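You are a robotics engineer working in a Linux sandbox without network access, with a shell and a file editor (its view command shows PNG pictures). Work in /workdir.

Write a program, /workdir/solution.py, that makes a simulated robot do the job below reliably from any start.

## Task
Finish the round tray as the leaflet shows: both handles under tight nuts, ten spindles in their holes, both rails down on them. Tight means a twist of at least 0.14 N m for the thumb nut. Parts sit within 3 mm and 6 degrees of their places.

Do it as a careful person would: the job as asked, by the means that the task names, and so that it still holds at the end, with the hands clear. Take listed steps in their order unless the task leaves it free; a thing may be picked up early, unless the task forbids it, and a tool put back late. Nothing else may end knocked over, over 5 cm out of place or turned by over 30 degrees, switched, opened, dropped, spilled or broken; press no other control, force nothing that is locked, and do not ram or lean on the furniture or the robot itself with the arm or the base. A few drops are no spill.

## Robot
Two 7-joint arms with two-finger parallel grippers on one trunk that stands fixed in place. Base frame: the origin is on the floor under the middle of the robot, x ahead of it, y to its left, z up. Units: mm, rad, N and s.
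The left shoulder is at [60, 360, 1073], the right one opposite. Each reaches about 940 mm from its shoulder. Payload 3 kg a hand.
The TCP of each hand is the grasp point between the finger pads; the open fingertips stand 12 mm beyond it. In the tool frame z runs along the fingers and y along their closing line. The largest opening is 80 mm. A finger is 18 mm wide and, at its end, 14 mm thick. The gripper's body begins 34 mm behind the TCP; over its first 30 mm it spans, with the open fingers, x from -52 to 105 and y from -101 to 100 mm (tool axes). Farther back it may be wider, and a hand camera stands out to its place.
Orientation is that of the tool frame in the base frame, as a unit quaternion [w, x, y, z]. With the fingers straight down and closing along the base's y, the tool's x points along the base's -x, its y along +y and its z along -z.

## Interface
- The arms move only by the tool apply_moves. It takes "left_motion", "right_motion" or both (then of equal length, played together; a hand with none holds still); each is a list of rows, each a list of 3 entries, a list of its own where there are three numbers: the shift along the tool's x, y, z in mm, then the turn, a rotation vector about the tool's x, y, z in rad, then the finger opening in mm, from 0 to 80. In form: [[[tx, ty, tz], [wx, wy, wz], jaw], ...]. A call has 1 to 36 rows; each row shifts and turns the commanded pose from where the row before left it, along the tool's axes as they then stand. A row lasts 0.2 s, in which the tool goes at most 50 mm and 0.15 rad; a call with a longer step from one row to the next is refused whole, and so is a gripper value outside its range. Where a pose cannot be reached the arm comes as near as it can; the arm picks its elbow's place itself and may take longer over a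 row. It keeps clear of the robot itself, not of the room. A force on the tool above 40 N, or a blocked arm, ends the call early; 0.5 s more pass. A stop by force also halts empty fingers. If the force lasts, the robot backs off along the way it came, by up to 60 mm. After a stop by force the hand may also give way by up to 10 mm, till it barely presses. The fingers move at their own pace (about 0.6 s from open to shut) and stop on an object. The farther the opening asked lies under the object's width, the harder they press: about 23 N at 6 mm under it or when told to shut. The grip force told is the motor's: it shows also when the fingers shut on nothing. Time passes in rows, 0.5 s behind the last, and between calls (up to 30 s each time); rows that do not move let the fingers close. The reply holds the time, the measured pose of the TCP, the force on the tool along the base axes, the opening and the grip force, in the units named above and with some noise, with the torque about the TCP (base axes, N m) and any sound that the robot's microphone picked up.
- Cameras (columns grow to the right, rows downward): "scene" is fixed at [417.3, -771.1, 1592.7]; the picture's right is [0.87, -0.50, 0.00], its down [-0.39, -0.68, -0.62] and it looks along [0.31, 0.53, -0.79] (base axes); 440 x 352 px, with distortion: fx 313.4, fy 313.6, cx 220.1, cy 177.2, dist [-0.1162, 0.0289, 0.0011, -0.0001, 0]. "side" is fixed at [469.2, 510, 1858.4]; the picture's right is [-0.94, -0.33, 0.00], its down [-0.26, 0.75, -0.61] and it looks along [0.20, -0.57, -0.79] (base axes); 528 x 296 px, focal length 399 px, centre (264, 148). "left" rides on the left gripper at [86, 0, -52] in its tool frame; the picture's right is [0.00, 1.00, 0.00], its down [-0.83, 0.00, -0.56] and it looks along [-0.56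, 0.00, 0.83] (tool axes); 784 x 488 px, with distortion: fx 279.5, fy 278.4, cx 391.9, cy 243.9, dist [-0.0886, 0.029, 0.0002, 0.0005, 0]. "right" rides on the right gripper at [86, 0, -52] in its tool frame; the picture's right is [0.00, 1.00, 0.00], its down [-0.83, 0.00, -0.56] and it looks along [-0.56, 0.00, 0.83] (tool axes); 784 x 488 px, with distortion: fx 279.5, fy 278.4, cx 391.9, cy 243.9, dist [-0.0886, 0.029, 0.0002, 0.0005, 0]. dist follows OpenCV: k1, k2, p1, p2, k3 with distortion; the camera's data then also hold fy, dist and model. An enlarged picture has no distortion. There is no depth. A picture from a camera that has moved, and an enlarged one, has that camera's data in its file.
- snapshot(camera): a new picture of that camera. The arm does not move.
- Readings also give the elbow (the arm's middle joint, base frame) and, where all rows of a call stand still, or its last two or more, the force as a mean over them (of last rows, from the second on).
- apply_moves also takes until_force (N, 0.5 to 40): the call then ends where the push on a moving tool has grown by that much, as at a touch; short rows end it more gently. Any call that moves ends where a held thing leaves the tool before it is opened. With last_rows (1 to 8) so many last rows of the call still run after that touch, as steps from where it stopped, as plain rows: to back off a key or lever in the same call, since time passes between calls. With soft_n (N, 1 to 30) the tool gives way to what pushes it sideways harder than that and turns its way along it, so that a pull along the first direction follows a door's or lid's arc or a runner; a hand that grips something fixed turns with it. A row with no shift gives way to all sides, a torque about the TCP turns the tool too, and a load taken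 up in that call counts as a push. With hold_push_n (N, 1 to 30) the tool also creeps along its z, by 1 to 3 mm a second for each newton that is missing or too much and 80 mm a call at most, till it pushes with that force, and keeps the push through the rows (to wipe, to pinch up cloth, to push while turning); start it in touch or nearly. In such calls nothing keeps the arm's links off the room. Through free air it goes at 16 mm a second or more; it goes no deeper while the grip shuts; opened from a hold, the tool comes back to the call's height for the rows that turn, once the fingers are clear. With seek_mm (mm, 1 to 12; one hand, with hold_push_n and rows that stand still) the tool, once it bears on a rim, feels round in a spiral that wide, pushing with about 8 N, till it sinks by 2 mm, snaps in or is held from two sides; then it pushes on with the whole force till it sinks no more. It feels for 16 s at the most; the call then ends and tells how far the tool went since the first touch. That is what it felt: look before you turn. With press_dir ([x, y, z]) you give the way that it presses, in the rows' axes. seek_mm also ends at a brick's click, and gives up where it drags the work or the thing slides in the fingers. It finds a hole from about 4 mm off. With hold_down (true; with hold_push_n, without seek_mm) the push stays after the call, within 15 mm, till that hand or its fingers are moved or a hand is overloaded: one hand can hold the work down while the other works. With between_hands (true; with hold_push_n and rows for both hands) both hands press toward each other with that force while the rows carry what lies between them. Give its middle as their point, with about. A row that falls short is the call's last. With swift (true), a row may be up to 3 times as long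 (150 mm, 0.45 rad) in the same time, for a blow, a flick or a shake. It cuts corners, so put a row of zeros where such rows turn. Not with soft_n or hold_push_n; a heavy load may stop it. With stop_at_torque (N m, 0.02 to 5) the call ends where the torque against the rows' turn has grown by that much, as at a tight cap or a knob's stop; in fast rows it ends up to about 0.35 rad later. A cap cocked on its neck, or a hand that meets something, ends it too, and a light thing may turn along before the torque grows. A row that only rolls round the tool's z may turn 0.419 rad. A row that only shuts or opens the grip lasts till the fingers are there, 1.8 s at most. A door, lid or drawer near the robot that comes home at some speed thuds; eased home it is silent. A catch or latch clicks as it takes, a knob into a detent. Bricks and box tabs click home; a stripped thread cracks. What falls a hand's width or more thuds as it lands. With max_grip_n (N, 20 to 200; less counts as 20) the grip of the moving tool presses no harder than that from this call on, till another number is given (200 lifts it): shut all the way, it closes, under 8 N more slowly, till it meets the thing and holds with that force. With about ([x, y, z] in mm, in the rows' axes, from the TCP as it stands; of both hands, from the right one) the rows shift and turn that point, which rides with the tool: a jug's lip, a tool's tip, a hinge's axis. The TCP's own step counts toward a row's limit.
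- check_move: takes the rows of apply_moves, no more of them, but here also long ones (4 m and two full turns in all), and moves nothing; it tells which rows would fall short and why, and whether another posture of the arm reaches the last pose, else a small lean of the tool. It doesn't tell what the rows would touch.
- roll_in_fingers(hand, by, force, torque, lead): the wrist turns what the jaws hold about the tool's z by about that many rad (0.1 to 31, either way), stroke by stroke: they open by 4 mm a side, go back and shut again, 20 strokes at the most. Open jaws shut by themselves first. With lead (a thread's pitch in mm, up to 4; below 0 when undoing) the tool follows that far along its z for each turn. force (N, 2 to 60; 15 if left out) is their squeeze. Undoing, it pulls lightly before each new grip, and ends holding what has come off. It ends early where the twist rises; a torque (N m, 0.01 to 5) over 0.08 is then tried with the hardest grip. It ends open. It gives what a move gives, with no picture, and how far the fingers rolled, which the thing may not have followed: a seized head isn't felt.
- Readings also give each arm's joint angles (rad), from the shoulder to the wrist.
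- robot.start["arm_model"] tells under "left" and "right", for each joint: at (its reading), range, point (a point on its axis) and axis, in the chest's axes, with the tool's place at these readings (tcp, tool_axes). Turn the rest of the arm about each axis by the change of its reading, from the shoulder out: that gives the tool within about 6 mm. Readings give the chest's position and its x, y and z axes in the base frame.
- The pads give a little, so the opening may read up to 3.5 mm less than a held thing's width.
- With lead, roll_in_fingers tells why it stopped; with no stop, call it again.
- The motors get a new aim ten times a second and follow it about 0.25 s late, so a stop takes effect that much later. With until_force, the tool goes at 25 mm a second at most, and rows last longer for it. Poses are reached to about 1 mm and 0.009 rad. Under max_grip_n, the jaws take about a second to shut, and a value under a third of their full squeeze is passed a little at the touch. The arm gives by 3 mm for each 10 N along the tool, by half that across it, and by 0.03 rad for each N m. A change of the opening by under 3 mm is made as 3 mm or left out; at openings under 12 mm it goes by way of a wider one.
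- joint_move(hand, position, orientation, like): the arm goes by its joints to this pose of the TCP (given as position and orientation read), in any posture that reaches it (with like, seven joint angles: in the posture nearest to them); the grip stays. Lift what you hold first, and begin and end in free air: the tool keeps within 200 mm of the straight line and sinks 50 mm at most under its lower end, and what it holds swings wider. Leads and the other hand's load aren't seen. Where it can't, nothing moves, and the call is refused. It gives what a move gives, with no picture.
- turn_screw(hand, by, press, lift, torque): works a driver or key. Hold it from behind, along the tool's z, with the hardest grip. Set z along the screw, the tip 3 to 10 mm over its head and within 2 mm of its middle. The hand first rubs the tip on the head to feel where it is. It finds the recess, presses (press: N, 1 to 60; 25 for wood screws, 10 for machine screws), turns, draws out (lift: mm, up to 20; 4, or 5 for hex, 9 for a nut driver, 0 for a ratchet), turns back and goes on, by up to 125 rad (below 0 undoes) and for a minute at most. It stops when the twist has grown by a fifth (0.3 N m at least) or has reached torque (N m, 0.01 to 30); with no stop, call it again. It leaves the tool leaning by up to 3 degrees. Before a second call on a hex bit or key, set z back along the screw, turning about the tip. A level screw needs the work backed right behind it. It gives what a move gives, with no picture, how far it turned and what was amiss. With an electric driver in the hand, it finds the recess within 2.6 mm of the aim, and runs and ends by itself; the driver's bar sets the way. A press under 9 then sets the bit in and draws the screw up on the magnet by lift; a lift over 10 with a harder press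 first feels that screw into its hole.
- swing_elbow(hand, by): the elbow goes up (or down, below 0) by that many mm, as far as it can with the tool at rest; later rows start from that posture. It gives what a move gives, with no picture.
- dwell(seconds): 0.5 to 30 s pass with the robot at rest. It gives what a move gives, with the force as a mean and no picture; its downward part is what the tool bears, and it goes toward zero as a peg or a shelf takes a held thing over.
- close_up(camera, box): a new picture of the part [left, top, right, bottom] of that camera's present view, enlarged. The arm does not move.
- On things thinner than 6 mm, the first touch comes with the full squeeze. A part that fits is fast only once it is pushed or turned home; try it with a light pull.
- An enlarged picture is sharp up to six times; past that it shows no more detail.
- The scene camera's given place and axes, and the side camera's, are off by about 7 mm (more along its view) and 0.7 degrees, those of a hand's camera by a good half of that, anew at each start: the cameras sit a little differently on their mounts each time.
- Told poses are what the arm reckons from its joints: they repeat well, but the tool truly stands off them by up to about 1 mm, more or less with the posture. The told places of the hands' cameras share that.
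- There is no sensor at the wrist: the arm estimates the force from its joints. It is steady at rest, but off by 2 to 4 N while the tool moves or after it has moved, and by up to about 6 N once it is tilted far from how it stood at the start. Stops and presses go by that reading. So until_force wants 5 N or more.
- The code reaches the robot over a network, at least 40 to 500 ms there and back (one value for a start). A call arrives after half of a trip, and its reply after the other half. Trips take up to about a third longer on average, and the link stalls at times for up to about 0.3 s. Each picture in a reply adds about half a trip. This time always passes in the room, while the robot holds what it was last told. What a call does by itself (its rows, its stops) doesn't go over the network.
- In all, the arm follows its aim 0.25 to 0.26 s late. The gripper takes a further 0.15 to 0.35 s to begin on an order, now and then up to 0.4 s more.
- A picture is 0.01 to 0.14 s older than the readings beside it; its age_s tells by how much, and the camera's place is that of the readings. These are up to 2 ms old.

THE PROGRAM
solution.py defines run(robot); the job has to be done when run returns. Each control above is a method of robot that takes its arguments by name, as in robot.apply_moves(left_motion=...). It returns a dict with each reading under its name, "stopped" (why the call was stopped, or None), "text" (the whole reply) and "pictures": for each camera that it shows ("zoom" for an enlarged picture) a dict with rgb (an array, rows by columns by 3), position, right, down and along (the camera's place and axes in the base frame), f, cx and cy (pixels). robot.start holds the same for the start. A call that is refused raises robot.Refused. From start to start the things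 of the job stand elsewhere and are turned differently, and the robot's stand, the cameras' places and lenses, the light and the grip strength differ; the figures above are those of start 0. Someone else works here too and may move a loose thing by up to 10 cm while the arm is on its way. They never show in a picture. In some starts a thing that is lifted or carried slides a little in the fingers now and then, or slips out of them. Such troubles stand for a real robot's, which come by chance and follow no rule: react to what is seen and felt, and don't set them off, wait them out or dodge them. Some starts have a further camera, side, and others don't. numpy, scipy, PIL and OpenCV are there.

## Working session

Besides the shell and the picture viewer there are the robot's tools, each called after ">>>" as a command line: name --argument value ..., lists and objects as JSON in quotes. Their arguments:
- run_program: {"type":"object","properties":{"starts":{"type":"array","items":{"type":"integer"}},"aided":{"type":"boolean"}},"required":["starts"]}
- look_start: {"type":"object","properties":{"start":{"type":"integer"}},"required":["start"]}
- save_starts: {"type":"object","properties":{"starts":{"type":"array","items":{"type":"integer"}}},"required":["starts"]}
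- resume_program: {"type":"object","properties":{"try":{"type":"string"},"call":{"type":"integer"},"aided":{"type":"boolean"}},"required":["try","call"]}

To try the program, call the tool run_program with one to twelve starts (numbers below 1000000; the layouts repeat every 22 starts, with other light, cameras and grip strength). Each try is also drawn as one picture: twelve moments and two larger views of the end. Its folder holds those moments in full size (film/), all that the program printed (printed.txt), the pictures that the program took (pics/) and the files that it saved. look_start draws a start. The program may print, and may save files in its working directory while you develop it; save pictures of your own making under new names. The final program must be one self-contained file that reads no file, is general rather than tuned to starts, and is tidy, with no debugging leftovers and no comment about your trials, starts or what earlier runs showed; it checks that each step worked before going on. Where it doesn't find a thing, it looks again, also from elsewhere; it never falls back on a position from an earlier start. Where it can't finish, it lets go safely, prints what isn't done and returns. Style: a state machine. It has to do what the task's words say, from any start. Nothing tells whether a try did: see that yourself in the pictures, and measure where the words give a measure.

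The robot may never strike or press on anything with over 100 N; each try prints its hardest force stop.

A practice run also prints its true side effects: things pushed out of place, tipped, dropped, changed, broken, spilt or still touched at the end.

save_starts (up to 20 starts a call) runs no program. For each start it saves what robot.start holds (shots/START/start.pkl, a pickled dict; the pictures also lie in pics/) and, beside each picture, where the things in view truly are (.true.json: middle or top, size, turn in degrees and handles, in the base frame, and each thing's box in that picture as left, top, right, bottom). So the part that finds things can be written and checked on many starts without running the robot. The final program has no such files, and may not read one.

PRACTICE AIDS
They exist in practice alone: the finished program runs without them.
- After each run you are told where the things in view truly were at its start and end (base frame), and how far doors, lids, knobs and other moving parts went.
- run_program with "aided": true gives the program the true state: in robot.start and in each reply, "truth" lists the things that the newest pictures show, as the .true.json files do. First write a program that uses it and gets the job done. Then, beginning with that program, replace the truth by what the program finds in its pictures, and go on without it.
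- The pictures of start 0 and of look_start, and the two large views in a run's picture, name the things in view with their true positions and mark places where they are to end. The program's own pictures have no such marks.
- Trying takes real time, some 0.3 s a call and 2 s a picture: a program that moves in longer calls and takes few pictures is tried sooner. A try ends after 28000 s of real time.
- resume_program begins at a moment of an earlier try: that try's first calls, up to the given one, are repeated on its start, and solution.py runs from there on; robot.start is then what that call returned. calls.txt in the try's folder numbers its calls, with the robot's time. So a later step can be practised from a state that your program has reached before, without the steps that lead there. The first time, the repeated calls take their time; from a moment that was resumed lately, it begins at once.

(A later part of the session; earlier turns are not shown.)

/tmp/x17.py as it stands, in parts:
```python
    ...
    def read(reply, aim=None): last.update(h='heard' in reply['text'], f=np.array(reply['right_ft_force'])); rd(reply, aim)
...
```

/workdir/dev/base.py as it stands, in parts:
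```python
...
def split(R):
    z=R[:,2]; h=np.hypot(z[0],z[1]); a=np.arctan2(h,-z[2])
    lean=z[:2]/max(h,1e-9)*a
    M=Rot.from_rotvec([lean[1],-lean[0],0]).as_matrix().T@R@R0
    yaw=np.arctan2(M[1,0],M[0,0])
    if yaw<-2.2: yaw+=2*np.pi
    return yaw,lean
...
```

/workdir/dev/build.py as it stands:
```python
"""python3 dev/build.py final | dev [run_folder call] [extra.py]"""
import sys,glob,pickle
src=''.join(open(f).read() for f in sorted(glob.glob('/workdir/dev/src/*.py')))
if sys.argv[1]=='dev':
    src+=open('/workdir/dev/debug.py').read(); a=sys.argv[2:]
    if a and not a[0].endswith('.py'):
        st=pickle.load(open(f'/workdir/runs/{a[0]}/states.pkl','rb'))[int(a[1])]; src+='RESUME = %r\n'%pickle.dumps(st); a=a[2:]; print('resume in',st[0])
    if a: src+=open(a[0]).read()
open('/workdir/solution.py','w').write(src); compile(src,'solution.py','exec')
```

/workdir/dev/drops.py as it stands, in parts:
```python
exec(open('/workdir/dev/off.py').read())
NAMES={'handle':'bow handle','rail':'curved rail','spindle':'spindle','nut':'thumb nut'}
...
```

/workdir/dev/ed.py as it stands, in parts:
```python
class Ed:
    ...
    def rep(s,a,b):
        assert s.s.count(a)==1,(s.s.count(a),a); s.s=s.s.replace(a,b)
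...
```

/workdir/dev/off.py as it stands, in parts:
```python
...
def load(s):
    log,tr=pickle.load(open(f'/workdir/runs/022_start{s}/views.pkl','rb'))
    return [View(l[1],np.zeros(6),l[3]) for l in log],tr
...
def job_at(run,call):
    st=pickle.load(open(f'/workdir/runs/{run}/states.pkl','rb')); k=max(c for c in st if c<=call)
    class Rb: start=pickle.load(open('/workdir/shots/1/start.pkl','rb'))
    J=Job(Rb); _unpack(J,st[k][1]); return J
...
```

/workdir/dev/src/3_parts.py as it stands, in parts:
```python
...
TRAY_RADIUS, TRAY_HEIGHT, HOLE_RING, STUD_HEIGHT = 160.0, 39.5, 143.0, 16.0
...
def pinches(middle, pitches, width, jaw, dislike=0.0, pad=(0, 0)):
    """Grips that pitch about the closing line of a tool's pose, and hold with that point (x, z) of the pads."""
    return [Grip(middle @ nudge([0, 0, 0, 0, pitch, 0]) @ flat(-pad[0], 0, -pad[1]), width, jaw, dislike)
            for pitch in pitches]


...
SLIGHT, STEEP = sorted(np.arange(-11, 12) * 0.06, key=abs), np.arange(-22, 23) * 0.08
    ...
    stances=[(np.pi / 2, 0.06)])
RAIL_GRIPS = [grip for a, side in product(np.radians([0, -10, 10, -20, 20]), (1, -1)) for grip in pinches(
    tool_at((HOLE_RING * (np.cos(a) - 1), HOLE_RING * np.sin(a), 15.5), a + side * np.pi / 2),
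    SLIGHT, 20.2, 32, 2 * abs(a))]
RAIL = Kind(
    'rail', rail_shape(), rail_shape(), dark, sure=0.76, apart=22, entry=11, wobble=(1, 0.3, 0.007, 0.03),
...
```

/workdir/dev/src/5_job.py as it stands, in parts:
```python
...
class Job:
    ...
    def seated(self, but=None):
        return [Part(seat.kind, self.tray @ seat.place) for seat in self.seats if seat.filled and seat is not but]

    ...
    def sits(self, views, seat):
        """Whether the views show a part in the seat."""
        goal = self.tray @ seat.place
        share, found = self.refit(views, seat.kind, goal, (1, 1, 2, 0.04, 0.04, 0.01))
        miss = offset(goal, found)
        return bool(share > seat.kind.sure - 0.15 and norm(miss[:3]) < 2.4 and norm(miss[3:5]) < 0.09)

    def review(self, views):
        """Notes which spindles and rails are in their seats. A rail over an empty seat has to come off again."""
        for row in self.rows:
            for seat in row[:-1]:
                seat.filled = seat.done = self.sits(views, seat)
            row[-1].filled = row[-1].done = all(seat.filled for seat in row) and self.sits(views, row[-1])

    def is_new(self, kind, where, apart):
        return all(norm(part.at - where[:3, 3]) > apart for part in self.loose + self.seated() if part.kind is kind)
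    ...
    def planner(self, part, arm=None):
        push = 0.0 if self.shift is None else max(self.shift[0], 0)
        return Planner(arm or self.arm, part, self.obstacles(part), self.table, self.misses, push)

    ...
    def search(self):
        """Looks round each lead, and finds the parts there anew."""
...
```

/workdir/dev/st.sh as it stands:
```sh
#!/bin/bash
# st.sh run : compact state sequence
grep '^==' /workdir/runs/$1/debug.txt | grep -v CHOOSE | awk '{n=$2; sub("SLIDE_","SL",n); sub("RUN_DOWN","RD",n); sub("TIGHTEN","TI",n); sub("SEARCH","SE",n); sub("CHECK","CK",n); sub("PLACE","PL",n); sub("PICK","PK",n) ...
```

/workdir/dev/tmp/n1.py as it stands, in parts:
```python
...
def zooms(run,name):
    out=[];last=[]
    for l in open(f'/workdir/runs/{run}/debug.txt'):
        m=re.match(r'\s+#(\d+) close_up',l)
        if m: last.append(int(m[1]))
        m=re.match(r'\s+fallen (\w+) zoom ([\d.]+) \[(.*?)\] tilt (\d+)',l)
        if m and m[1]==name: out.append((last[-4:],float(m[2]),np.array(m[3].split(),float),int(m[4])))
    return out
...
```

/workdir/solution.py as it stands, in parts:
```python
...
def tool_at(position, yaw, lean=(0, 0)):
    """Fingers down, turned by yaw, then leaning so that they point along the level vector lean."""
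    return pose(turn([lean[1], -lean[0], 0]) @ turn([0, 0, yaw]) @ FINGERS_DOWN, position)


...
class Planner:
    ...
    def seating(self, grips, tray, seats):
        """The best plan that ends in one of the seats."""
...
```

```bash
cd /workdir; for r in 90 82 88 81 89; do echo "## $r"; dev/st.sh 057_start$r | tr ' ' '\n' | awk '{n=$0; gsub(/[A-Z_]/,"",n); if (n+0>=860) printf "%s ", $0}'; echo; done; grep -E "^==|loose|plan" runs/057_start90/debug.txt | awk '/call 923/{p=1} p' | cut -c1-170 | head -40
```

```text
## 90
CK871 PK874 SLHOLDER882 PL886 CK900 PK903 PL912 CK923 SE943 PK975 SET_DOWN983 SE990 PK1019 SET_DOWN1027 SE1034 PK1043 PL1051 CK1062 SE1082 PK1102 SET_DOWN1110 SE1117 PK1134 PL1142 CK1156 PK1159 PL1168 CK1179 INSPECT1182 LEAVE1191 
## 82
PK861 PL870 CK881 SE901 PK945 SET_DOWN953 SE960 PK977 SET_DOWN986 SE994 PK1003 PL1011 CK1022 INSPECT1025 SE1034 PK1054 SET_DOWN1062 SE1069 PK1086 PL1094 CK1116 PK1119 PL1128 CK1139 INSPECT1142 LEAVE1151 
## 88
PK860 PL869 CK907 PK910 SLHOLDER918 PL922 CK936 PK939 PL948 CK959 SE979 PK1007 SET_DOWN1015 SE1021 PK1038 PL1046 CK1060 PK1063 PL1072 CK1083 INSPECT1086 LEAVE1095 
## 81
CK866 PK869 SLHOLDER877 PL880 CK894 SE897 SE918 SE926 SE934 SE954 SE986 SE994 SLTRAY1002 SE1024 PK1044 SET_DOWN1052 SE1059 SLTRAY1080 SE1102 PK1122 PL1130 CK1144 PK1147 PL1156 CK1167 INSPECT1170 LEAVE1179 
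## 89
CK870 PK873 SLHOLDER881 PL884 CK906 SE909 SE918 SE926 SE934 SE942 SE950 SE958 SLTRAY966 SE988 PK1008 SET_DOWN1017 SE1024 SLTRAY1045 SE1067 PK1087 PL1096 CK1110 PK1113 PL1122 CK1133 INSPECT1136 LEAVE1145 
== CHECK call 923 t1880 cpu68 near rail try1
== SEARCH call 943 t1921 cpu72 near rail try1
   loose r(601,-284,798 t10) s(643,-379,779 t9)
== CHOOSE call 975 t1992 cpu94 near rail try1
   plan rail cost 1.3 w20 [ 599. -283.  813.] y1.55 [ 0.16 -0.03] -> stage t3 [ 701. -576.  751.] y1.57 [-0. -0.]
== PICK call 975 t1992 cpu95 near spindle 5 try1
== LIFT call 982 t2009 cpu95 near spindle 5 try1
== SET_DOWN call 983 t2010 cpu95 near spindle 5 try1
== CHOOSE call 990 t2028 cpu95 near spindle 5 try1
== SEARCH call 990 t2028 cpu95 near spindle 5 try1
   loose r(702,-577,729) s(640,-377,777)
== CHOOSE call 1019 t2087 cpu104 near spindle 5 try1
   plan spindle cost 24.8 w15 [ 637. -386.  789.] y1.27 [0.23 0.76] -> stage t87 [ 773. -576.  749.] y3.14 [ 0.72 -0.  ]
== PICK call 1019 t2087 cpu105 near rail try2
== LIFT call 1026 t2107 cpu105 near rail try2
== SET_DOWN call 1027 t2109 cpu105 near rail try2
== CHOOSE call 1034 t2130 cpu105 near rail try2
== SEARCH call 1034 t2130 cpu105 near rail try2
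   loose r(702,-577,728)
== CHOOSE call 1043 t2148 cpu106 near rail try2
   plan rail cost 0.2 w20 [ 702. -577.  744.] y1.61 [-0.  0.] -> near rail [ 605. -285.  809.] y1.58 [0. 0.]
== PICK call 1043 t2148 cpu106 near rail try3
== LIFT call 1050 t2166 cpu106 near rail try3
== PLACE call 1051 t2168 cpu106 near rail try3
== CHECK call 1062 t2186 cpu107 near rail try3
== SEARCH call 1082 t2227 cpu112 near rail try3
   loose r(606,-285,801 t11) s(784,-573,738 t90)
== CHOOSE call 1102 t2269 cpu122 near rail try3
   plan rail cost 1.1 w20 [ 609. -287.  816.] y1.58 [-0.17  0.03] -> stage t3 [ 701. -577.  751.] y1.57 [0. 0.]
== PICK call 1102 t2269 cpu123 near spindle 5 try2
== LIFT call 1109 t2284 cpu123 near spindle 5 try2
== SET_DOWN call 1110 t2286 cpu123 near spindle 5 try2
== CHOOSE call 1117 t2304 cpu123 near spindle 5 try2
== SEARCH call 1117 t2304 cpu123 near spindle 5 try2
   loose s(784,-573,737 t90) r(701,-577,728)
== CHOOSE call 1134 t2340 cpu126 near spindle 5 try2
   plan spindle cost 8.3 w15 [ 774. -573.  747.] y3.14 [ 0.69 -0.  ] -> near spindle 5 [ 633. -383.  787.] y0.80 [0.61 0.63]
== PICK call 1134 t2340 cpu126 near spindle 5 try3
== LIFT call 1141 t2356 cpu126 near spindle 5 try3
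== PLACE call 1142 t2358 cpu126 near spindle 5 try3
```

```bash
cd /workdir; python3 - <<'E'
import re,glob,pickle,numpy as np
exec(open('/workdir/dev/off.py').read())
out={'far':[],'near':[]}
for f in sorted(glob.glob('/workdir/runs/05[17]*/debug.txt')+glob.glob('/workdir/runs/050*/debug.txt')):
    run=f.split('/')[3]; L=open(f).read().split('\n'); S=[i for i,l in enumerate(L) if l.startswith('==')]
    st=pickle.load(open(f.replace('debug.txt','states.pkl'),'rb'))
    for k,i in enumerate(S[:-1]):
        m=re.match(r'== CHECK call (\d+) .* (far|near) rail try(\d)',L[i])
        if not m: continue
        h=[l for l in L[S[k-1]:i] if 'rail-held' in l][-1]; p=np.array(re.search(r'\[(.*?)\]',h)[1].split(),float)
        d,seats,_,_=st[int(m[1])][1]; seat=d['tray']@seats[11 if m[2]=='far' else 17]['place']
        g=d['plan'][2]['tool']; a=np.degrees(np.arctan2(g[1,3],g[0,3]+143)); side=np.sign(-g[1,0])
        o=np.linalg.inv(seat)@np.r_[p,1]; ok='CHOOSE' in L[S[k+1]]
        out[m[2]].append((*o[:3],a*side,ok,seat[2,3]))
        if not ok: print(run,m[2],o[:3].round(1),round(a*side))
import collections
for k,v in out.items():
    v=np.array(v); print(k,len(v),'mean',v[:,:3].mean(0).round(2),'sd',v[:,:3].std(0).round(2),'seat z',v[:,5].mean().round(2),collections.Counter(v[:,3].round().tolist()))
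E
```

```text
057_start79 near [-0.4 -0.8  0.5] 10
057_start82 near [-1.  -0.2  0.9] 0
057_start88 near [-0.6 -0.3  1.6] 0
057_start90 near [0.1 1.  0.9] 0
057_start90 near [0.1 0.9 1.4] 0
far 33 mean [0.15 0.07 1.02] sd [0.47 0.36 0.39] seat z 793.96 Counter({-10.0: 21, -20.0: 7, 0.0: 5})
near 34 mean [-0.09  0.01  1.  ] sd [0.37 0.53 0.4 ] seat z 793.77 Counter({-0.0: 31, -10.0: 1, 10.0: 1, -20.0: 1})
```

```bash
cd /workdir/dev; cp -r src src_057; python3 - <<'E'
exec(open('/workdir/dev/ed.py').read())
with Ed('src/3_parts.py') as e:
    e.rep('''RAIL_GRIPS = [grip for a, side in product(np.radians([0, -10, 10, -20, 20]), (1, -1)) for grip in pinches(
    tool_at((HOLE_RING * (np.cos(a) - 1), HOLE_RING * np.sin(a), 15.5), a + side * np.pi / 2),
    SLIGHT, 20.2, 32, 2 * abs(a))]
''','''# A rail is best held between two holes, with its longer end in front of the camera.
RAIL_GRIPS = [grip for a, side in product(np.radians([-10, -20, 0, 10, 20]), (1, -1)) for grip in pinches(
    tool_at((HOLE_RING * (np.cos(a) - 1), side * HOLE_RING * np.sin(a), 15.5), side * (a + np.pi / 2)),
    SLIGHT, 20.2, 32, 5 * abs(a + 0.23))]
''')
with Ed('src/5_job.py') as e:
    e.rep('''            row[-1].filled = row[-1].done = all(seat.filled for seat in row) and self.sits(views, row[-1])
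''','''            row[-1].filled = row[-1].done = all(seat.filled for seat in row) and self.sits(views, row[-1])
        self.loose = [part for part in self.loose if all(norm(part.at - other.at) > 8 for other in self.seated())]
''')
E
cat off.py | head -40; cd /workdir; python3 dev/build.py dev; python3 - <<'E'
import os,pickle,glob,re
os.chdir('/tmp'); src=open('/workdir/solution.py').read(); G={}; exec(src,G); np=G['np']
class R: 
    start=pickle.load(open(sorted(glob.glob('/workdir/shots/*/start.pkl'))[0],'rb')); Refused=Exception
for f in sorted(glob.glob('/workdir/runs/057*/states.pkl')):
    st=pickle.load(open(f,'rb')); line=f.split('/')[3]
    for c,(name,packed,_) in st.items():
        if name=='PICK' and packed[0]['part'][1]=='rail' and packed[0]['plan'][4] is not None:
            job=G['Job'](R); G['_unpack'](job,packed); old=job.plan
            new=job.planner(job.part).seating(G['RAIL'].grips,job.tray,[job.seat])
            d=lambda p:(lambda g:'%d/%.2f'%(round(np.degrees(np.arctan2(g[1,3],g[0,3]+143))*np.sign(-g[1,0])),np.pi-G['tilt'](g)))(p.grip.tool)
            line+=f' | {job.seat.name[:4]} {d(old)} -> {d(new)} ({new.cost:.1f})'
    print(line)
E
```

```text
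import pickle,time,glob,sys
for f in ('1_geometry','2_vision','3_parts'): exec(open(f'/workdir/dev/src/{f}.py').read())
np.set_printoptions(precision=2,suppress=True,linewidth=220)
def load(s):
    log,tr=pickle.load(open(f'/workdir/runs/022_start{s}/views.pkl','rb'))
    return [View(l[1],np.zeros(6),l[3]) for l in log],tr
def six(T): o=offset(np.eye(4),T); return np.r_[o[:3],np.degrees(o[3:])]
def draw(view,items,up=1):
    img=cv2.resize(view.rgb[:,:,::-1].astype(np.uint8),None,fx=up,fy=up,interpolation=cv2.INTER_CUBIC)
    for shape,where in items:
        p,n,t=outline(view,shape,where)
        for u,v in (view.project(carry(where,p))+.5)*up-.5: cv2.circle(img,(int(u*16),int(v*16)),14,(0,255,0),-1,cv2.LINE_AA,4)
    return img
for f in ('4_arm','5_job'): exec(open(f'/workdir/dev/src/{f}.py').read())
import json,re,os
_d=open('/workdir/dev/debug.py').read(); exec(_d[_d.index('Job.mount = '):_d.index('_ff = Job')])
def run_pics(run):
    """call number -> picture file"""
    calls=[int(l.split()[0]) for l in open(f'/workdir/runs/{run}/calls.txt') if re.search('snapshot|close_up',l)]
    files=sorted((f for f in glob.glob(f'/workdir/runs/{run}/pics/*.png') if not os.path.basename(f).startswith('000')),key=lambda f:int(os.path.basename(f).split('_')[0]))
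    return dict(zip(calls[len(calls)-len(files):],files))
def width_at(run,call):
    w=80
    for l in open(f'/workdir/runs/{run}/debug.txt'):
        m=re.match(r'\s+#(\d+) .* w ([\d.]+)',l)
        if m and int(m[1])<call: w=float(m[2])
    return w
def job_at(run,call):
    st=pickle.load(open(f'/workdir/runs/{run}/states.pkl','rb')); k=max(c for c in st if c<=call)
    class Rb: start=pickle.load(open('/workdir/shots/1/start.pkl','rb'))
    J=Job(Rb); _unpack(J,st[k][1]); return J
def view_at(run,call,J):
    f=run_pics(run)[call]; p=json.load(open(f[:-4]+'.json')); p['rgb']=cv2.imread(f)[:,:,::-1]
    return View(p,J.mount,width_at(run,call))
057_start79 | far  -10/0.00 -> -10/0.00 (2.4) | near 10/0.00 -> -10/0.00 (0.9) | near 0/0.00 -> -10/0.00 (1.0)
057_start80 | far  -10/0.00 -> -10/0.00 (0.5) | near 0/0.00 -> -10/0.00 (0.4)
057_start81 | far  -10/0.00 -> -10/0.00 (0.4) | near 0/0.00 -> -10/0.00 (0.5)
057_start82 | far  -20/0.00 -> -20/0.00 (3.0) | near 0/0.00 -> -10/0.00 (0.5) | near 0/0.00 -> -10/0.00 (0.4) | near 0/0.00 -> -10/0.00 (0.5)
057_start83 | far  -10/0.00 -> -10/0.00 (0.4) | near 0/0.00 -> -10/0.00 (0.5)
057_start84 | far  -10/0.00 -> -10/0.00 (0.4) | far  -10/0.00 -> -10/0.00 (0.5) | near 0/0.00 -> -10/0.00 (0.5)
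057_start85 | far  -10/0.00 -> -10/0.00 (0.4) | near 0/0.00 -> -10/0.00 (0.5)
057_start86 | far  -10/0.00 -> -10/0.00 (0.4)
057_start87 | far  0/0.00 -> -10/0.00 (0.6) | far  0/0.00 -> -10/0.00 (0.5) | near -20/0.00 -> -20/0.00 (3.0)
057_start88 | far  -10/0.00 -> -10/0.00 (0.4) | near 0/0.00 -> -10/0.00 (0.5) | near 0/0.00 -> -10/0.00 (0.4)
057_start89 | far  -20/0.00 -> -20/0.00 (2.6) | near 0/0.00 -> -10/0.00 (0.5)
057_start90 | far  -20/0.00 -> -20/0.00 (3.1) | near 0/0.00 -> -10/0.00 (0.5) | near 0/0.00 -> -10/0.00 (0.5) | near 0/0.00 -> -10/0.00 (0.6)
```

```bash
cd /workdir; python3 dev/build.py final; python3 dev/lint.py | grep -v never; wc -l solution.py; head -30 solution.py; grep -nE "open\(|pickle|truth|say\(" solution.py; md5sum solution.py
```

```text
unused {'run'}
unknown attrs set()
long lines []
1640 solution.py
"""Finishes the round tray in the leaflet's order: handles, nuts, far spindles and rail, near spindles and rail.

The right arm does the work and sees with its hand camera; the left one only fetches what has rolled to its side.
Poses are 4 x 4 matrices in the base frame unless said otherwise. Units are mm, rad and N.
"""
from copy import copy
from dataclasses import dataclass
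from enum import Enum, auto
from functools import cache
from itertools import islice, product

import cv2
import numpy as np
from numpy.linalg import inv, norm
from scipy.spatial.transform import Rotation

# ---------------------------------------------------------------- geometry

SHOULDER = np.array([60.0, -360.0, 1073.0])
FINGERS_DOWN = np.diag([-1.0, 1.0, -1.0])
UP = np.array([0.0, 0.0, 1.0])


def turn(vector):
    return Rotation.from_rotvec(vector).as_matrix()


def pose(rotation, position=(0, 0, 0)):
    out = np.eye(4)
    out[:3, :3], out[:3, 3] = rotation, position
8ddd8170a460aceaae794ab8ffeaa913  solution.py
```

>>> run_program --starts '[91,92,93,94,95,96,97,98,99,100]'

```text
start 91: the program ran to its end; ended at 2409 s after 1292 calls; force stops 0; side effects: none; picture: runs/060_start91/film.png
truly, at the start (base frame, mm): rose tray board middle [772.0, -266.0, 747.0], turned -93.0 degrees; spindle middle [870.0, 100.0, 758.0], turned -90.0 degrees; spindle middle [870.0, 35.0, 758.0], turned -90.0 degrees; spindle middle [870.0, -30.0, 758.0], turned -90.0 degrees; spindle middle [815.0, 100.0, 758.0], turned -90.0 degrees; spindle middle [815.0, 35.0, 758.0], turned -90.0 degrees; spindle middle [815.0, -30.0, 758.0], turned -90.0 degrees; spindle middle [760.0, 100.0, 758.0], turned -90.0 degrees; spindle middle [760.0, 35.0, 758.0], turned -90.0 degrees; spindle middle [760.0, -30.0, 758.0], turned -90.0 degrees; spindle middle [705.0, 100.0, 758.0], turned -90.0 degrees; curved rail middle [773.0, -496.0, 736.0], turned 2.0 degrees; bow handle middle [777.0, -603.0, 748.0], turned -88.0 degrees; curved rail middle [775.0, -548.0, 736.0], turned 2.0 degrees; bow handle middle [778.0, -648.0, 748.0], turned -88.0 degrees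; thumb nut middle [652.0, 110.0, 739.0], turned 0.0 degrees
truly, at the end (base frame, mm): rose tray board middle [755.0, -324.0, 747.0], turned -98.0 degrees; spindle middle [880.0, -393.0, 777.0], turned 138.0 degrees; spindle middle [896.0, -346.0, 777.0], turned 155.0 degrees; spindle middle [877.0, -249.0, 777.0], turned -114.0 degrees; spindle middle [887.0, -159.0, 728.0], turned -177.0 degrees; spindle middle [614.0, -353.0, 777.0], turned 154.0 degrees; spindle middle [660.0, -218.0, 777.0], turned -113.0 degrees; spindle middle [895.0, -296.0, 777.0], turned -130.0 degrees; spindle middle [849.0, -431.0, 777.0], turned 156.0 degrees; spindle middle [613.0, -303.0, 777.0], turned -115.0 degrees; spindle middle [629.0, -256.0, 777.0], turned -115.0 degrees; curved rail middle [878.0, -342.0, 801.0], turned -99.0 degrees; bow handle middle [773.0, -205.0, 779.0], turned 82.0 degrees; curved rail middle [775.0, -548.0, 736.0], turned 2.0 degrees; bow handle middle [736.0, -445.0, 779.0], turned -99.0 degrees; thumb nut middle [794.0, -454.0, 773.0], turned -46.0 degrees
Not done: near spindle 5, near rail.

start 92: the program ran to its end; ended at 1844 s after 915 calls; force stops 0; side effects: none; picture: runs/060_start92/film.png
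truly, at the start (base frame, mm): rose tray board middle [757.0, -264.0, 747.0], turned -95.0 degrees; spindle middle [870.0, 100.0, 758.0], turned -90.0 degrees; spindle middle [870.0, 35.0, 758.0], turned -90.0 degrees; spindle middle [870.0, -30.0, 758.0], turned -90.0 degrees; spindle middle [815.0, 100.0, 758.0], turned -90.0 degrees; spindle middle [815.0, 35.0, 758.0], turned -90.0 degrees; spindle middle [815.0, -30.0, 758.0], turned -90.0 degrees; spindle middle [760.0, 100.0, 758.0], turned -90.0 degrees; spindle middle [760.0, 35.0, 758.0], turned -90.0 degrees; spindle middle [760.0, -30.0, 758.0], turned -90.0 degrees; spindle middle [705.0, 100.0, 758.0], turned -90.0 degrees; curved rail middle [765.0, -497.0, 736.0], turned 0.0 degrees; bow handle middle [765.0, -605.0, 748.0], turned -90.0 degrees; curved rail middle [765.0, -549.0, 736.0], turned 0.0 degrees; bow handle middle [765.0, -650.0, 748.0], turned -90.0 degrees; thumb nut middle [652.0, 110.0, 739.0], turned 0.0 degrees
truly, at the end (base frame, mm): rose tray board middle [757.0, -270.0, 747.0], turned -96.0 degrees; spindle middle [885.0, -334.0, 777.0], turned 143.0 degrees; spindle middle [899.0, -286.0, 777.0], turned 131.0 degrees; spindle middle [876.0, -191.0, 777.0], turned -112.0 degrees; spindle middle [896.0, -237.0, 777.0], turned 158.0 degrees; spindle middle [638.0, -349.0, 777.0], turned 127.0 degrees; spindle middle [629.0, -207.0, 777.0], turned -112.0 degrees; spindle middle [659.0, -167.0, 777.0], turned -114.0 degrees; spindle middle [856.0, -374.0, 777.0], turned 143.0 degrees; spindle middle [619.0, -304.0, 777.0], turned -112.0 degrees; spindle middle [615.0, -254.0, 777.0], turned 103.0 degrees; curved rail middle [881.0, -284.0, 801.0], turned -96.0 degrees;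 bow handle middle [771.0, -149.0, 779.0], turned 84.0 degrees; curved rail middle [633.0, -256.0, 801.0], turned 84.0 degrees; bow handle middle [744.0, -391.0, 779.0], turned -96.0 degrees; thumb nut middle [801.0, -398.0, 773.0], turned -51.0 degrees
The tray is finished.

start 93: the program ran to its end; ended at 1637 s after 840 calls; force stops 0; side effects: none; picture: runs/060_start93/film.png
truly, at the start (base frame, mm): rose tray board middle [767.0, -246.0, 747.0], turned -91.0 degrees; spindle middle [870.0, 108.0, 758.0], turned -90.0 degrees; spindle middle [871.0, 43.0, 758.0], turned -90.0 degrees; spindle middle [871.0, -22.0, 758.0], turned -90.0 degrees; spindle middle [815.0, 107.0, 758.0], turned -90.0 degrees; spindle middle [816.0, 42.0, 758.0], turned -90.0 degrees; spindle middle [816.0, -23.0, 758.0], turned -90.0 degrees; spindle middle [760.0, 107.0, 758.0], turned -90.0 degrees; spindle middle [761.0, 42.0, 758.0], turned -90.0 degrees; spindle middle [761.0, -23.0, 758.0], turned -90.0 degrees; spindle middle [705.0, 107.0, 758.0], turned -90.0 degrees; curved rail middle [753.0, -507.0, 736.0], turned -12.0 degrees; bow handle middle [731.0, -613.0, 748.0], turned -102.0 degrees; curved rail middle [743.0, -558.0, 736.0], turned -12.0 degrees; bow handle middle [722.0, -657.0, 748.0], turned -102.0 degrees; thumb nut middle [652.0, 116.0, 739.0], turned 0.0 degrees
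truly, at the end (base frame, mm): rose tray board middle [770.0, -254.0, 747.0], turned -91.0 degrees; spindle middle [903.0, -306.0, 777.0], turned 149.0 degrees; spindle middle [913.0, -257.0, 777.0], turned 149.0 degrees; spindle middle [881.0, -164.0, 777.0], turned -106.0 degrees; spindle middle [905.0, -208.0, 777.0], turned 163.0 degrees; spindle middle [658.0, -344.0, 777.0], turned 148.0 degrees; spindle middle [637.0, -202.0, 777.0], turned -106.0 degrees; spindle middle [662.0, -159.0, 777.0], turned -107.0 degrees; spindle middle [877.0, -348.0, 777.0], turned 149.0 degrees; spindle middle [634.0, -300.0, 777.0], turned -121.0 degrees; spindle middle [627.0, -251.0, 777.0], turned -107.0 degrees; curved rail middle [894.0, -257.0, 801.0], turned -91.0 degrees; bow handle middle [773.0, -133.0, 779.0], turned 89.0 degrees; curved rail middle [646.0, -252.0, 801.0], turned 89.0 degrees; bow handle middle [768.0, -375.0, 779.0], turned -91.0 degrees; thumb nut middle [825.0, -377.0, 773.0], turned -42.0 degrees
The tray is finished.

start 94: the program ran to its end; ended at 1667 s after 939 calls; force stops 0; side effects: none; picture: runs/060_start94/film.png
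truly, at the start (base frame, mm): rose tray board middle [747.0, -260.0, 747.0], turned -93.0 degrees; spindle middle [870.0, 100.0, 758.0], turned -90.0 degrees; spindle middle [870.0, 35.0, 758.0], turned -90.0 degrees; spindle middle [870.0, -30.0, 758.0], turned -90.0 degrees; spindle middle [815.0, 100.0, 758.0], turned -90.0 degrees; spindle middle [815.0, 35.0, 758.0], turned -90.0 degrees; spindle middle [815.0, -30.0, 758.0], turned -90.0 degrees; spindle middle [760.0, 100.0, 758.0], turned -90.0 degrees; spindle middle [760.0, 35.0, 758.0], turned -90.0 degrees; spindle middle [760.0, -30.0, 758.0], turned -90.0 degrees; spindle middle [705.0, 100.0, 758.0], turned -90.0 degrees; curved rail middle [776.0, -501.0, 736.0], turned -5.0 degrees; bow handle middle [767.0, -609.0, 748.0], turned -95.0 degrees; curved rail middle [771.0, -553.0, 736.0], turned -5.0 degrees; bow handle middle [763.0, -653.0, 748.0], turned -95.0 degrees; thumb nut middle [652.0, 110.0, 739.0], turned 0.0 degrees
truly, at the end (base frame, mm): rose tray board middle [749.0, -247.0, 747.0], turned -95.0 degrees; spindle middle [878.0, -308.0, 777.0], turned 145.0 degrees; spindle middle [891.0, -260.0, 777.0], turned 146.0 degrees; spindle middle [865.0, -165.0, 777.0], turned -81.0 degrees; spindle middle [887.0, -210.0, 777.0], turned 159.0 degrees; spindle middle [631.0, -329.0, 777.0], turned 152.0 degrees; spindle middle [619.0, -187.0, 777.0], turned -109.0 degrees; spindle middle [648.0, -146.0, 777.0], turned -112.0 degrees; spindle middle [850.0, -349.0, 777.0], turned 146.0 degrees; spindle middle [611.0, -284.0, 777.0], turned -141.0 degrees; spindle middle [606.0, -235.0, 777.0], turned -110.0 degrees; curved rail middle [872.0, -258.0, 801.0], turned -95.0 degrees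; bow handle middle [759.0, -126.0, 779.0], turned 85.0 degrees; curved rail middle [625.0, -236.0, 801.0], turned 85.0 degrees; bow handle middle [737.0, -368.0, 779.0], turned -95.0 degrees; thumb nut middle [796.0, -374.0, 773.0], turned -46.0 degrees
The tray is finished.

start 95: the program ran to its end; ended at 1637 s after 854 calls; force stops 0; side effects: none; picture: runs/060_start95/film.png
truly, at the start (base frame, mm): rose tray board middle [762.0, -270.0, 747.0], turned -92.0 degrees; spindle middle [867.0, 103.0, 758.0], turned -91.0 degrees; spindle middle [866.0, 38.0, 758.0], turned -91.0 degrees; spindle middle [865.0, -27.0, 758.0], turned -91.0 degrees; spindle middle [812.0, 103.0, 758.0], turned -91.0 degrees; spindle middle [811.0, 38.0, 758.0], turned -91.0 degrees; spindle middle [810.0, -27.0, 758.0], turned -91.0 degrees; spindle middle [757.0, 104.0, 758.0], turned -91.0 degrees; spindle middle [756.0, 39.0, 758.0], turned -91.0 degrees; spindle middle [755.0, -26.0, 758.0], turned -91.0 degrees; spindle middle [702.0, 105.0, 758.0], turned -91.0 degrees; curved rail middle [757.0, -505.0, 736.0], turned 4.0 degrees; bow handle middle [765.0, -612.0, 748.0], turned -86.0 degrees; curved rail middle [761.0, -557.0, 736.0], turned 4.0 degrees; bow handle middle [768.0, -657.0, 748.0], turned -86.0 degrees; thumb nut middle [649.0, 115.0, 739.0], turned -1.0 degrees
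truly, at the end (base frame, mm): rose tray board middle [763.0, -272.0, 747.0], turned -96.0 degrees; spindle middle [892.0, -335.0, 777.0], turned 144.0 degrees; spindle middle [905.0, -287.0, 777.0], turned 143.0 degrees; spindle middle [881.0, -192.0, 777.0], turned -97.0 degrees; spindle middle [902.0, -237.0, 777.0], turned 157.0 degrees; spindle middle [645.0, -353.0, 777.0], turned 143.0 degrees; spindle middle [634.0, -210.0, 777.0], turned -111.0 degrees; spindle middle [663.0, -170.0, 777.0], turned -112.0 degrees; spindle middle [862.0, -375.0, 777.0], turned 144.0 degrees; spindle middle [624.0, -308.0, 777.0], turned -127.0 degrees; spindle middle [620.0, -258.0, 777.0], turned -113.0 degrees; curved rail middle [887.0, -285.0, 801.0], turned -96.0 degrees; bow handle middle [775.0, -151.0, 779.0], turned 84.0 degrees; curved rail middle [639.0, -260.0, 801.0], turned 84.0 degrees; bow handle middle [751.0, -394.0, 779.0], turned -96.0 degrees; thumb nut middle [808.0, -399.0, 773.0], turned -50.0 degrees
The tray is finished.

start 96: the program ran to its end; ended at 2073 s after 942 calls; force stops 0; side effects: none; picture: runs/060_start96/film.png
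truly, at the start (base frame, mm): rose tray board middle [768.0, -271.0, 747.0], turned -92.0 degrees; spindle middle [866.0, 98.0, 758.0], turned -87.0 degrees; spindle middle [869.0, 34.0, 758.0], turned -87.0 degrees; spindle middle [872.0, -31.0, 758.0], turned -87.0 degrees; spindle middle [811.0, 96.0, 758.0], turned -87.0 degrees; spindle middle [814.0, 31.0, 758.0], turned -87.0 degrees; spindle middle [817.0, -34.0, 758.0], turned -87.0 degrees; spindle middle [756.0, 93.0, 758.0], turned -87.0 degrees; spindle middle [759.0, 28.0, 758.0], turned -87.0 degrees; spindle middle [762.0, -37.0, 758.0], turned -87.0 degrees; spindle middle [701.0, 91.0, 758.0], turned -87.0 degrees; curved rail middle [779.0, -500.0, 736.0], turned -1.0 degrees; bow handle middle [777.0, -608.0, 748.0], turned -91.0 degrees; curved rail middle [778.0, -552.0, 736.0], turned -1.0 degrees; bow handle middle [777.0, -653.0, 748.0], turned -91.0 degrees; thumb nut middle [648.0, 98.0, 739.0], turned 3.0 degrees
truly, at the end (base frame, mm): rose tray board middle [771.0, -279.0, 747.0], turned -95.0 degrees; spindle middle [901.0, -340.0, 777.0], turned 159.0 degrees; spindle middle [914.0, -292.0, 777.0], turned 161.0 degrees; spindle middle [888.0, -197.0, 777.0], turned -108.0 degrees; spindle middle [910.0, -243.0, 777.0], turned 162.0 degrees; spindle middle [654.0, -362.0, 777.0], turned 147.0 degrees; spindle middle [642.0, -219.0, 777.0], turned -108.0 degrees; spindle middle [671.0, -178.0, 777.0], turned -108.0 degrees; spindle middle [872.0, -381.0, 777.0], turned 149.0 degrees; spindle middle [633.0, -317.0, 777.0], turned -123.0 degrees; spindle middle [629.0, -267.0, 777.0], turned -109.0 degrees; curved rail middle [896.0, -290.0, 801.0], turned -95.0 degrees; bow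 handle middle [782.0, -159.0, 779.0], turned 85.0 degrees; curved rail middle [647.0, -269.0, 801.0], turned 85.0 degrees; bow handle middle [762.0, -400.0, 779.0], turned -95.0 degrees; thumb nut middle [818.0, -406.0, 773.0], turned 44.0 degrees
The tray is finished.

start 97: the program ran to its end; ended at 2988 s after 1415 calls; force stops 0; side effects: none; picture: runs/060_start97/film.png
truly, at the start (base frame, mm): rose tray board middle [747.0, -255.0, 747.0], turned -91.0 degrees; spindle middle [870.0, 100.0, 758.0], turned -90.0 degrees; spindle middle [870.0, 35.0, 758.0], turned -90.0 degrees; spindle middle [870.0, -30.0, 758.0], turned -90.0 degrees; spindle middle [815.0, 100.0, 758.0], turned -90.0 degrees; spindle middle [815.0, 35.0, 758.0], turned -90.0 degrees; spindle middle [815.0, -30.0, 758.0], turned -90.0 degrees; spindle middle [760.0, 100.0, 758.0], turned -90.0 degrees; spindle middle [760.0, 35.0, 758.0], turned -90.0 degrees; spindle middle [760.0, -30.0, 758.0], turned -90.0 degrees; spindle middle [705.0, 100.0, 758.0], turned -90.0 degrees; curved rail middle [760.0, -493.0, 736.0], turned 6.0 degrees; bow handle middle [772.0, -600.0, 748.0], turned -84.0 degrees; curved rail middle [766.0, -545.0, 736.0], turned 6.0 degrees; bow handle middle [776.0, -645.0, 748.0], turned -84.0 degrees; thumb nut middle [652.0, 110.0, 739.0], turned 0.0 degrees
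truly, at the end (base frame, mm): rose tray board middle [744.0, -244.0, 747.0], turned -93.0 degrees; spindle middle [875.0, -302.0, 777.0], turned 130.0 degrees; spindle middle [888.0, -253.0, 777.0], turned 129.0 degrees; spindle middle [859.0, -159.0, 777.0], turned -111.0 degrees; spindle middle [881.0, -204.0, 777.0], turned -179.0 degrees; spindle middle [629.0, -329.0, 777.0], turned -80.0 degrees; spindle middle [602.0, -235.0, 777.0], turned 56.0 degrees; spindle middle [747.0, -257.0, 788.0], turned 146.0 degrees; spindle middle [848.0, -343.0, 777.0], turned 132.0 degrees; spindle middle [819.0, -225.0, 43.0], turned -76.0 degrees; spindle middle [794.0, -248.0, 768.0], turned 90.0 degrees; curved rail middle [869.0, -252.0, 801.0], turned -93.0 degrees; bow handle middle [752.0, -123.0, 779.0], turned 86.0 degrees; curved rail middle [760.0, -550.0, 736.0], turned 41.0 degrees; bow handle middle [737.0, -365.0, 779.0], turned -93.0 degrees; thumb nut middle [795.0, -370.0, 773.0], turned -43.0 degrees
Not done: near spindle 1, near spindle 2, near spindle 4, near rail.

start 98: the program ran to its end; ended at 1756 s after 939 calls; force stops 0; side effects: none; picture: runs/060_start98/film.png
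truly, at the start (base frame, mm): rose tray board middle [768.0, -259.0, 747.0], turned -87.0 degrees; spindle middle [870.0, 100.0, 758.0], turned -90.0 degrees; spindle middle [870.0, 35.0, 758.0], turned -90.0 degrees; spindle middle [870.0, -30.0, 758.0], turned -90.0 degrees; spindle middle [815.0, 100.0, 758.0], turned -90.0 degrees; spindle middle [815.0, 35.0, 758.0], turned -90.0 degrees; spindle middle [815.0, -30.0, 758.0], turned -90.0 degrees; spindle middle [760.0, 100.0, 758.0], turned -90.0 degrees; spindle middle [760.0, 35.0, 758.0], turned -90.0 degrees; spindle middle [760.0, -30.0, 758.0], turned -90.0 degrees; spindle middle [705.0, 100.0, 758.0], turned -90.0 degrees; curved rail middle [756.0, -494.0, 736.0], turned -2.0 degrees; bow handle middle [752.0, -601.0, 748.0], turned -92.0 degrees; curved rail middle [754.0, -546.0, 736.0], turned -2.0 degrees; bow handle middle [750.0, -646.0, 748.0], turned -92.0 degrees; thumb nut middle [652.0, 110.0, 739.0], turned 0.0 degrees
truly, at the end (base frame, mm): rose tray board middle [777.0, -279.0, 747.0], turned -88.0 degrees; spindle middle [913.0, -322.0, 777.0], turned 152.0 degrees; spindle middle [920.0, -273.0, 777.0], turned 152.0 degrees; spindle middle [882.0, -182.0, 777.0], turned -102.0 degrees; spindle middle [909.0, -224.0, 777.0], turned 151.0 degrees; spindle middle [671.0, -376.0, 777.0], turned 152.0 degrees; spindle middle [641.0, -236.0, 777.0], turned -118.0 degrees; spindle middle [664.0, -192.0, 777.0], turned -103.0 degrees; spindle middle [890.0, -366.0, 777.0], turned 152.0 degrees; spindle middle [645.0, -334.0, 777.0], turned -118.0 degrees; spindle middle [634.0, -285.0, 777.0], turned -119.0 degrees; curved rail middle [901.0, -273.0, 801.0], turned -88.0 degrees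; bow handle middle [773.0, -157.0, 779.0], turned 92.0 degrees; curved rail middle [653.0, -285.0, 801.0], turned 92.0 degrees; bow handle middle [783.0, -400.0, 779.0], turned -87.0 degrees; thumb nut middle [840.0, -398.0, 773.0], turned -45.0 degrees
The tray is finished.

start 99: the program ran to its end; ended at 1691 s after 917 calls; force stops 0; side effects: none; picture: runs/060_start99/film.png
truly, at the start (base frame, mm): rose tray board middle [745.0, -261.0, 747.0], turned -93.0 degrees; spindle middle [870.0, 100.0, 758.0], turned -90.0 degrees; spindle middle [870.0, 35.0, 758.0], turned -90.0 degrees; spindle middle [870.0, -30.0, 758.0], turned -90.0 degrees; spindle middle [815.0, 100.0, 758.0], turned -90.0 degrees; spindle middle [815.0, 35.0, 758.0], turned -90.0 degrees; spindle middle [815.0, -30.0, 758.0], turned -90.0 degrees; spindle middle [760.0, 100.0, 758.0], turned -90.0 degrees; spindle middle [760.0, 35.0, 758.0], turned -90.0 degrees; spindle middle [760.0, -30.0, 758.0], turned -90.0 degrees; spindle middle [705.0, 100.0, 758.0], turned -90.0 degrees; curved rail middle [761.0, -493.0, 736.0], turned 1.0 degrees; bow handle middle [763.0, -601.0, 748.0], turned -89.0 degrees; curved rail middle [762.0, -545.0, 736.0], turned 1.0 degrees; bow handle middle [765.0, -646.0, 748.0], turned -89.0 degrees; thumb nut middle [652.0, 110.0, 739.0], turned 0.0 degrees
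truly, at the end (base frame, mm): rose tray board middle [748.0, -266.0, 747.0], turned -91.0 degrees; spindle middle [882.0, -317.0, 777.0], turned 142.0 degrees; spindle middle [891.0, -268.0, 777.0], turned 150.0 degrees; spindle middle [859.0, -175.0, 777.0], turned -103.0 degrees; spindle middle [883.0, -219.0, 777.0], turned 164.0 degrees; spindle middle [637.0, -355.0, 777.0], turned 148.0 degrees; spindle middle [615.0, -215.0, 777.0], turned -106.0 degrees; spindle middle [641.0, -171.0, 777.0], turned -106.0 degrees; spindle middle [856.0, -360.0, 777.0], turned 157.0 degrees; spindle middle [613.0, -312.0, 777.0], turned -120.0 degrees; spindle middle [605.0, -263.0, 777.0], turned -122.0 degrees; curved rail middle [873.0, -268.0, 801.0], turned -91.0 degrees; bow handle middle [751.0, -145.0, 779.0], turned 89.0 degrees; curved rail middle [624.0, -263.0, 801.0], turned 89.0 degrees; bow handle middle [746.0, -387.0, 779.0], turned -91.0 degrees; thumb nut middle [804.0, -389.0, 773.0], turned -44.0 degrees
The tray is finished.

start 100: the program ran to its end; ended at 2203 s after 1017 calls; force stops 0; side effects: none; picture: runs/060_start100/film.png
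truly, at the start (base frame, mm): rose tray board middle [762.0, -266.0, 747.0], turned -85.0 degrees; spindle middle [870.0, 100.0, 758.0], turned -90.0 degrees; spindle middle [870.0, 35.0, 758.0], turned -90.0 degrees; spindle middle [870.0, -30.0, 758.0], turned -90.0 degrees; spindle middle [815.0, 100.0, 758.0], turned -90.0 degrees; spindle middle [815.0, 35.0, 758.0], turned -90.0 degrees; spindle middle [815.0, -30.0, 758.0], turned -90.0 degrees; spindle middle [760.0, 100.0, 758.0], turned -90.0 degrees; spindle middle [760.0, 35.0, 758.0], turned -90.0 degrees; spindle middle [760.0, -30.0, 758.0], turned -90.0 degrees; spindle middle [705.0, 100.0, 758.0], turned -90.0 degrees; curved rail middle [741.0, -502.0, 736.0], turned 2.0 degrees; bow handle middle [744.0, -609.0, 748.0], turned -88.0 degrees; curved rail middle [743.0, -554.0, 736.0], turned 2.0 degrees; bow handle middle [745.0, -654.0, 748.0], turned -88.0 degrees; thumb nut middle [652.0, 110.0, 739.0], turned 0.0 degrees
truly, at the end (base frame, mm): rose tray board middle [762.0, -262.0, 747.0], turned -88.0 degrees; spindle middle [897.0, -307.0, 777.0], turned 152.0 degrees; spindle middle [905.0, -258.0, 777.0], turned 167.0 degrees; spindle middle [869.0, -167.0, 777.0], turned -116.0 degrees; spindle middle [895.0, -210.0, 777.0], turned 153.0 degrees; spindle middle [655.0, -357.0, 777.0], turned 152.0 degrees; spindle middle [626.0, -217.0, 777.0], turned -102.0 degrees; spindle middle [650.0, -173.0, 777.0], turned -103.0 degrees; spindle middle [873.0, -351.0, 777.0], turned 137.0 degrees; spindle middle [629.0, -315.0, 777.0], turned -117.0 degrees; spindle middle [619.0, -266.0, 777.0], turned -118.0 degrees; curved rail middle [886.0, -259.0, 801.0], turned -89.0 degrees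; bow handle middle [759.0, -141.0, 779.0], turned 92.0 degrees; curved rail middle [637.0, -265.0, 801.0], turned 91.0 degrees; bow handle middle [766.0, -384.0, 779.0], turned -88.0 degrees; thumb nut middle [823.0, -383.0, 773.0], turned -42.0 degrees
The tray is finished.
```

```bash
cd /workdir; ls runs/060_start91 | head; head -3 runs/060_start91/calls.txt; cat /tmp/cs.py; cat /tmp/rl.py; for r in 91 97; do echo "## $r"; grep -vE "apply_moves|snapshot|close_up|roll_in" runs/060_start$r/calls.txt | head; grep -iE "stop|heard" runs/060_start$r/calls.txt | head -3; done
```

```text
calls.txt
film
film.png
pics
printed.txt
solution.py
1 3.0 s apply_moves
2 4.7 s apply_moves
3 4.8 s snapshot
# contact sheet: python3 /tmp/cs.py RUN from to [step]  (wide snapshots only unless z)
import sys
exec(open('/workdir/dev/off.py').read())
run=sys.argv[1]; a,b=int(sys.argv[2]),int(sys.argv[3]); st=int(sys.argv[4]) if len(sys.argv)>4 else 1; P=run_pics(run)
cs=[c for c in sorted(P) if a<=c<=b and 'zoom' not in P[c]][::st][:48]
n=6 if len(cs)>16 else 4
w=1560//n; h=w*488//784
ims=[]
for c in cs:
    i=cv2.resize(cv2.imread(P[c]),(w,h),interpolation=cv2.INTER_AREA); cv2.putText(i,str(c),(3,16),0,0.55,(0,0,255),2); ims.append(i)
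while len(ims)%n: ims.append(0*ims[0])
cv2.imwrite('/tmp/a.png',np.vstack([np.hstack(ims[i:i+n]) for i in range(0,len(ims),n)]))
import os; os.environ['OMP_NUM_THREADS']=os.environ['OPENBLAS_NUM_THREADS']='1'
exec(open('/workdir/dev/off.py').read())
def pic(P,c,mount,w):
    p=json.load(open(P[c][:-4]+'.json')); p['rgb']=cv2.imread(P[c])[:,:,::-1]; return View(p,mount,w)
def tool_of(P,c):
    p=json.load(open(P[c][:-4]+'.json')); p['rgb']=np.zeros((2,2,3)); return View(p,np.zeros(6),80).tool
def calibrated(run):
    P=run_pics(run)
    class Rb: start=pickle.load(open('/workdir/shots/1/start.pkl','rb'))
    J=Job(Rb); cs=sorted(P); v=[pic(P,c,np.zeros(6),80) for c in cs[:9]]
    J.tray=J.seek_tray(v[:2],(750,-300),1053-np.arange(150,420,8)); views=v[2:]
    found=J.seek_tray(views[:4],J.tray[:3,3],J.tray[2,3]+np.arange(-24,25,4))
    for reach in (12,6,2):
        found,share=fit(views,J.tray_shape(J.rows,TRAY_EDGE),found,(6,6,6,0,0,0.04),reach,play=(4,4,4,0.01,0.01,0.01)); found=J.best_turn(views,found)
    J.mount,J.tray,J.home=views[0].mount,found,found
    return J,P
def work(run):
    J,P=calibrated(run); cs=[c for c in sorted(P) if 'zoom' not in P[c]]; T={c:tool_of(P,c) for c in cs}; out=[]
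    for i,c in enumerate(cs[2:-1],2):
        z=[T[k][2,3] for k in cs[i-1:i+2]]
        if 805<z[1]<814 and 18<z[0]-z[1]<26 and 40<z[2]-z[1]<50:
            far=T[c][0,3]>740; seat=J.seats[11 if far else 17]
            for s in J.seats: s.filled=J.seats.index(s)<J.seats.index(seat)
            J.seat=seat; J.part=Part(RAIL,np.eye(4)); best=None
            v0,v1,v2=pic(P,cs[i-1],J.mount,20),pic(P,c,J.mount,20),pic(P,cs[i+1],J.mount,32)
            for g in RAIL_GRIPS:
                if tilt(g.tool)<np.pi-0.01: continue
                J.hold=inv(g.tool); tr=v1.tool@J.hold@inv(seat.place); tr=flat(*tr[:2,3],J.home[2,3],heading(tr))
                if abs(heading(tr)-heading(J.home))<0.4:
                    sh=fit([v0],J.tray_shape(J.rows,TRAY_EDGE),tr,(4,4,1,0,0,.03),4,J.in_hand(v0))
                    s2=fit([v0],J.tray_shape(J.rows),sh[0],np.zeros(6),1,J.in_hand(v0))[1]+fit([v0],RAIL.held,v0.tool@J.hold,(1,1,1,.01,.03,.01),2.5)[1]
                    if best is None or sh[1]+s2>best[0]: best=sh[1]+s2,sh[0],J.hold
            _,J.tray,J.hold=best
            J.follow_hold([v0]); J.follow_tray([v0],2.); J.follow_hold([v1]); a=six(inv(J.tray@seat.place)@v1.tool@J.hold); t0=J.tray
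            J.follow_tray([v1],2.); b=six(inv(J.tray@seat.place)@v1.tool@J.hold); held=v1.tool@J.hold
            J.hold=None; seat.filled=True; J.follow_tray([v2]); sh,R=J.refit([v2],RAIL,J.tray@seat.place,(1,1,2,.04,.04,.01))
            out.append(f"{run[4:]} {c} {'far ' if far else 'near'} rel {a} tray2 {b[:3]} landed {sh:.2f} {six(inv(J.tray@seat.place)@R)}")
    return out
if __name__=='__main__':
    from multiprocessing import Pool
    with Pool(2) as p:
        for o in p.map(work,sorted(os.path.basename(d) for d in glob.glob(f'/workdir/runs/{sys.argv[1]}_*'))): print('\n'.join(o))
## 91
## 97
```

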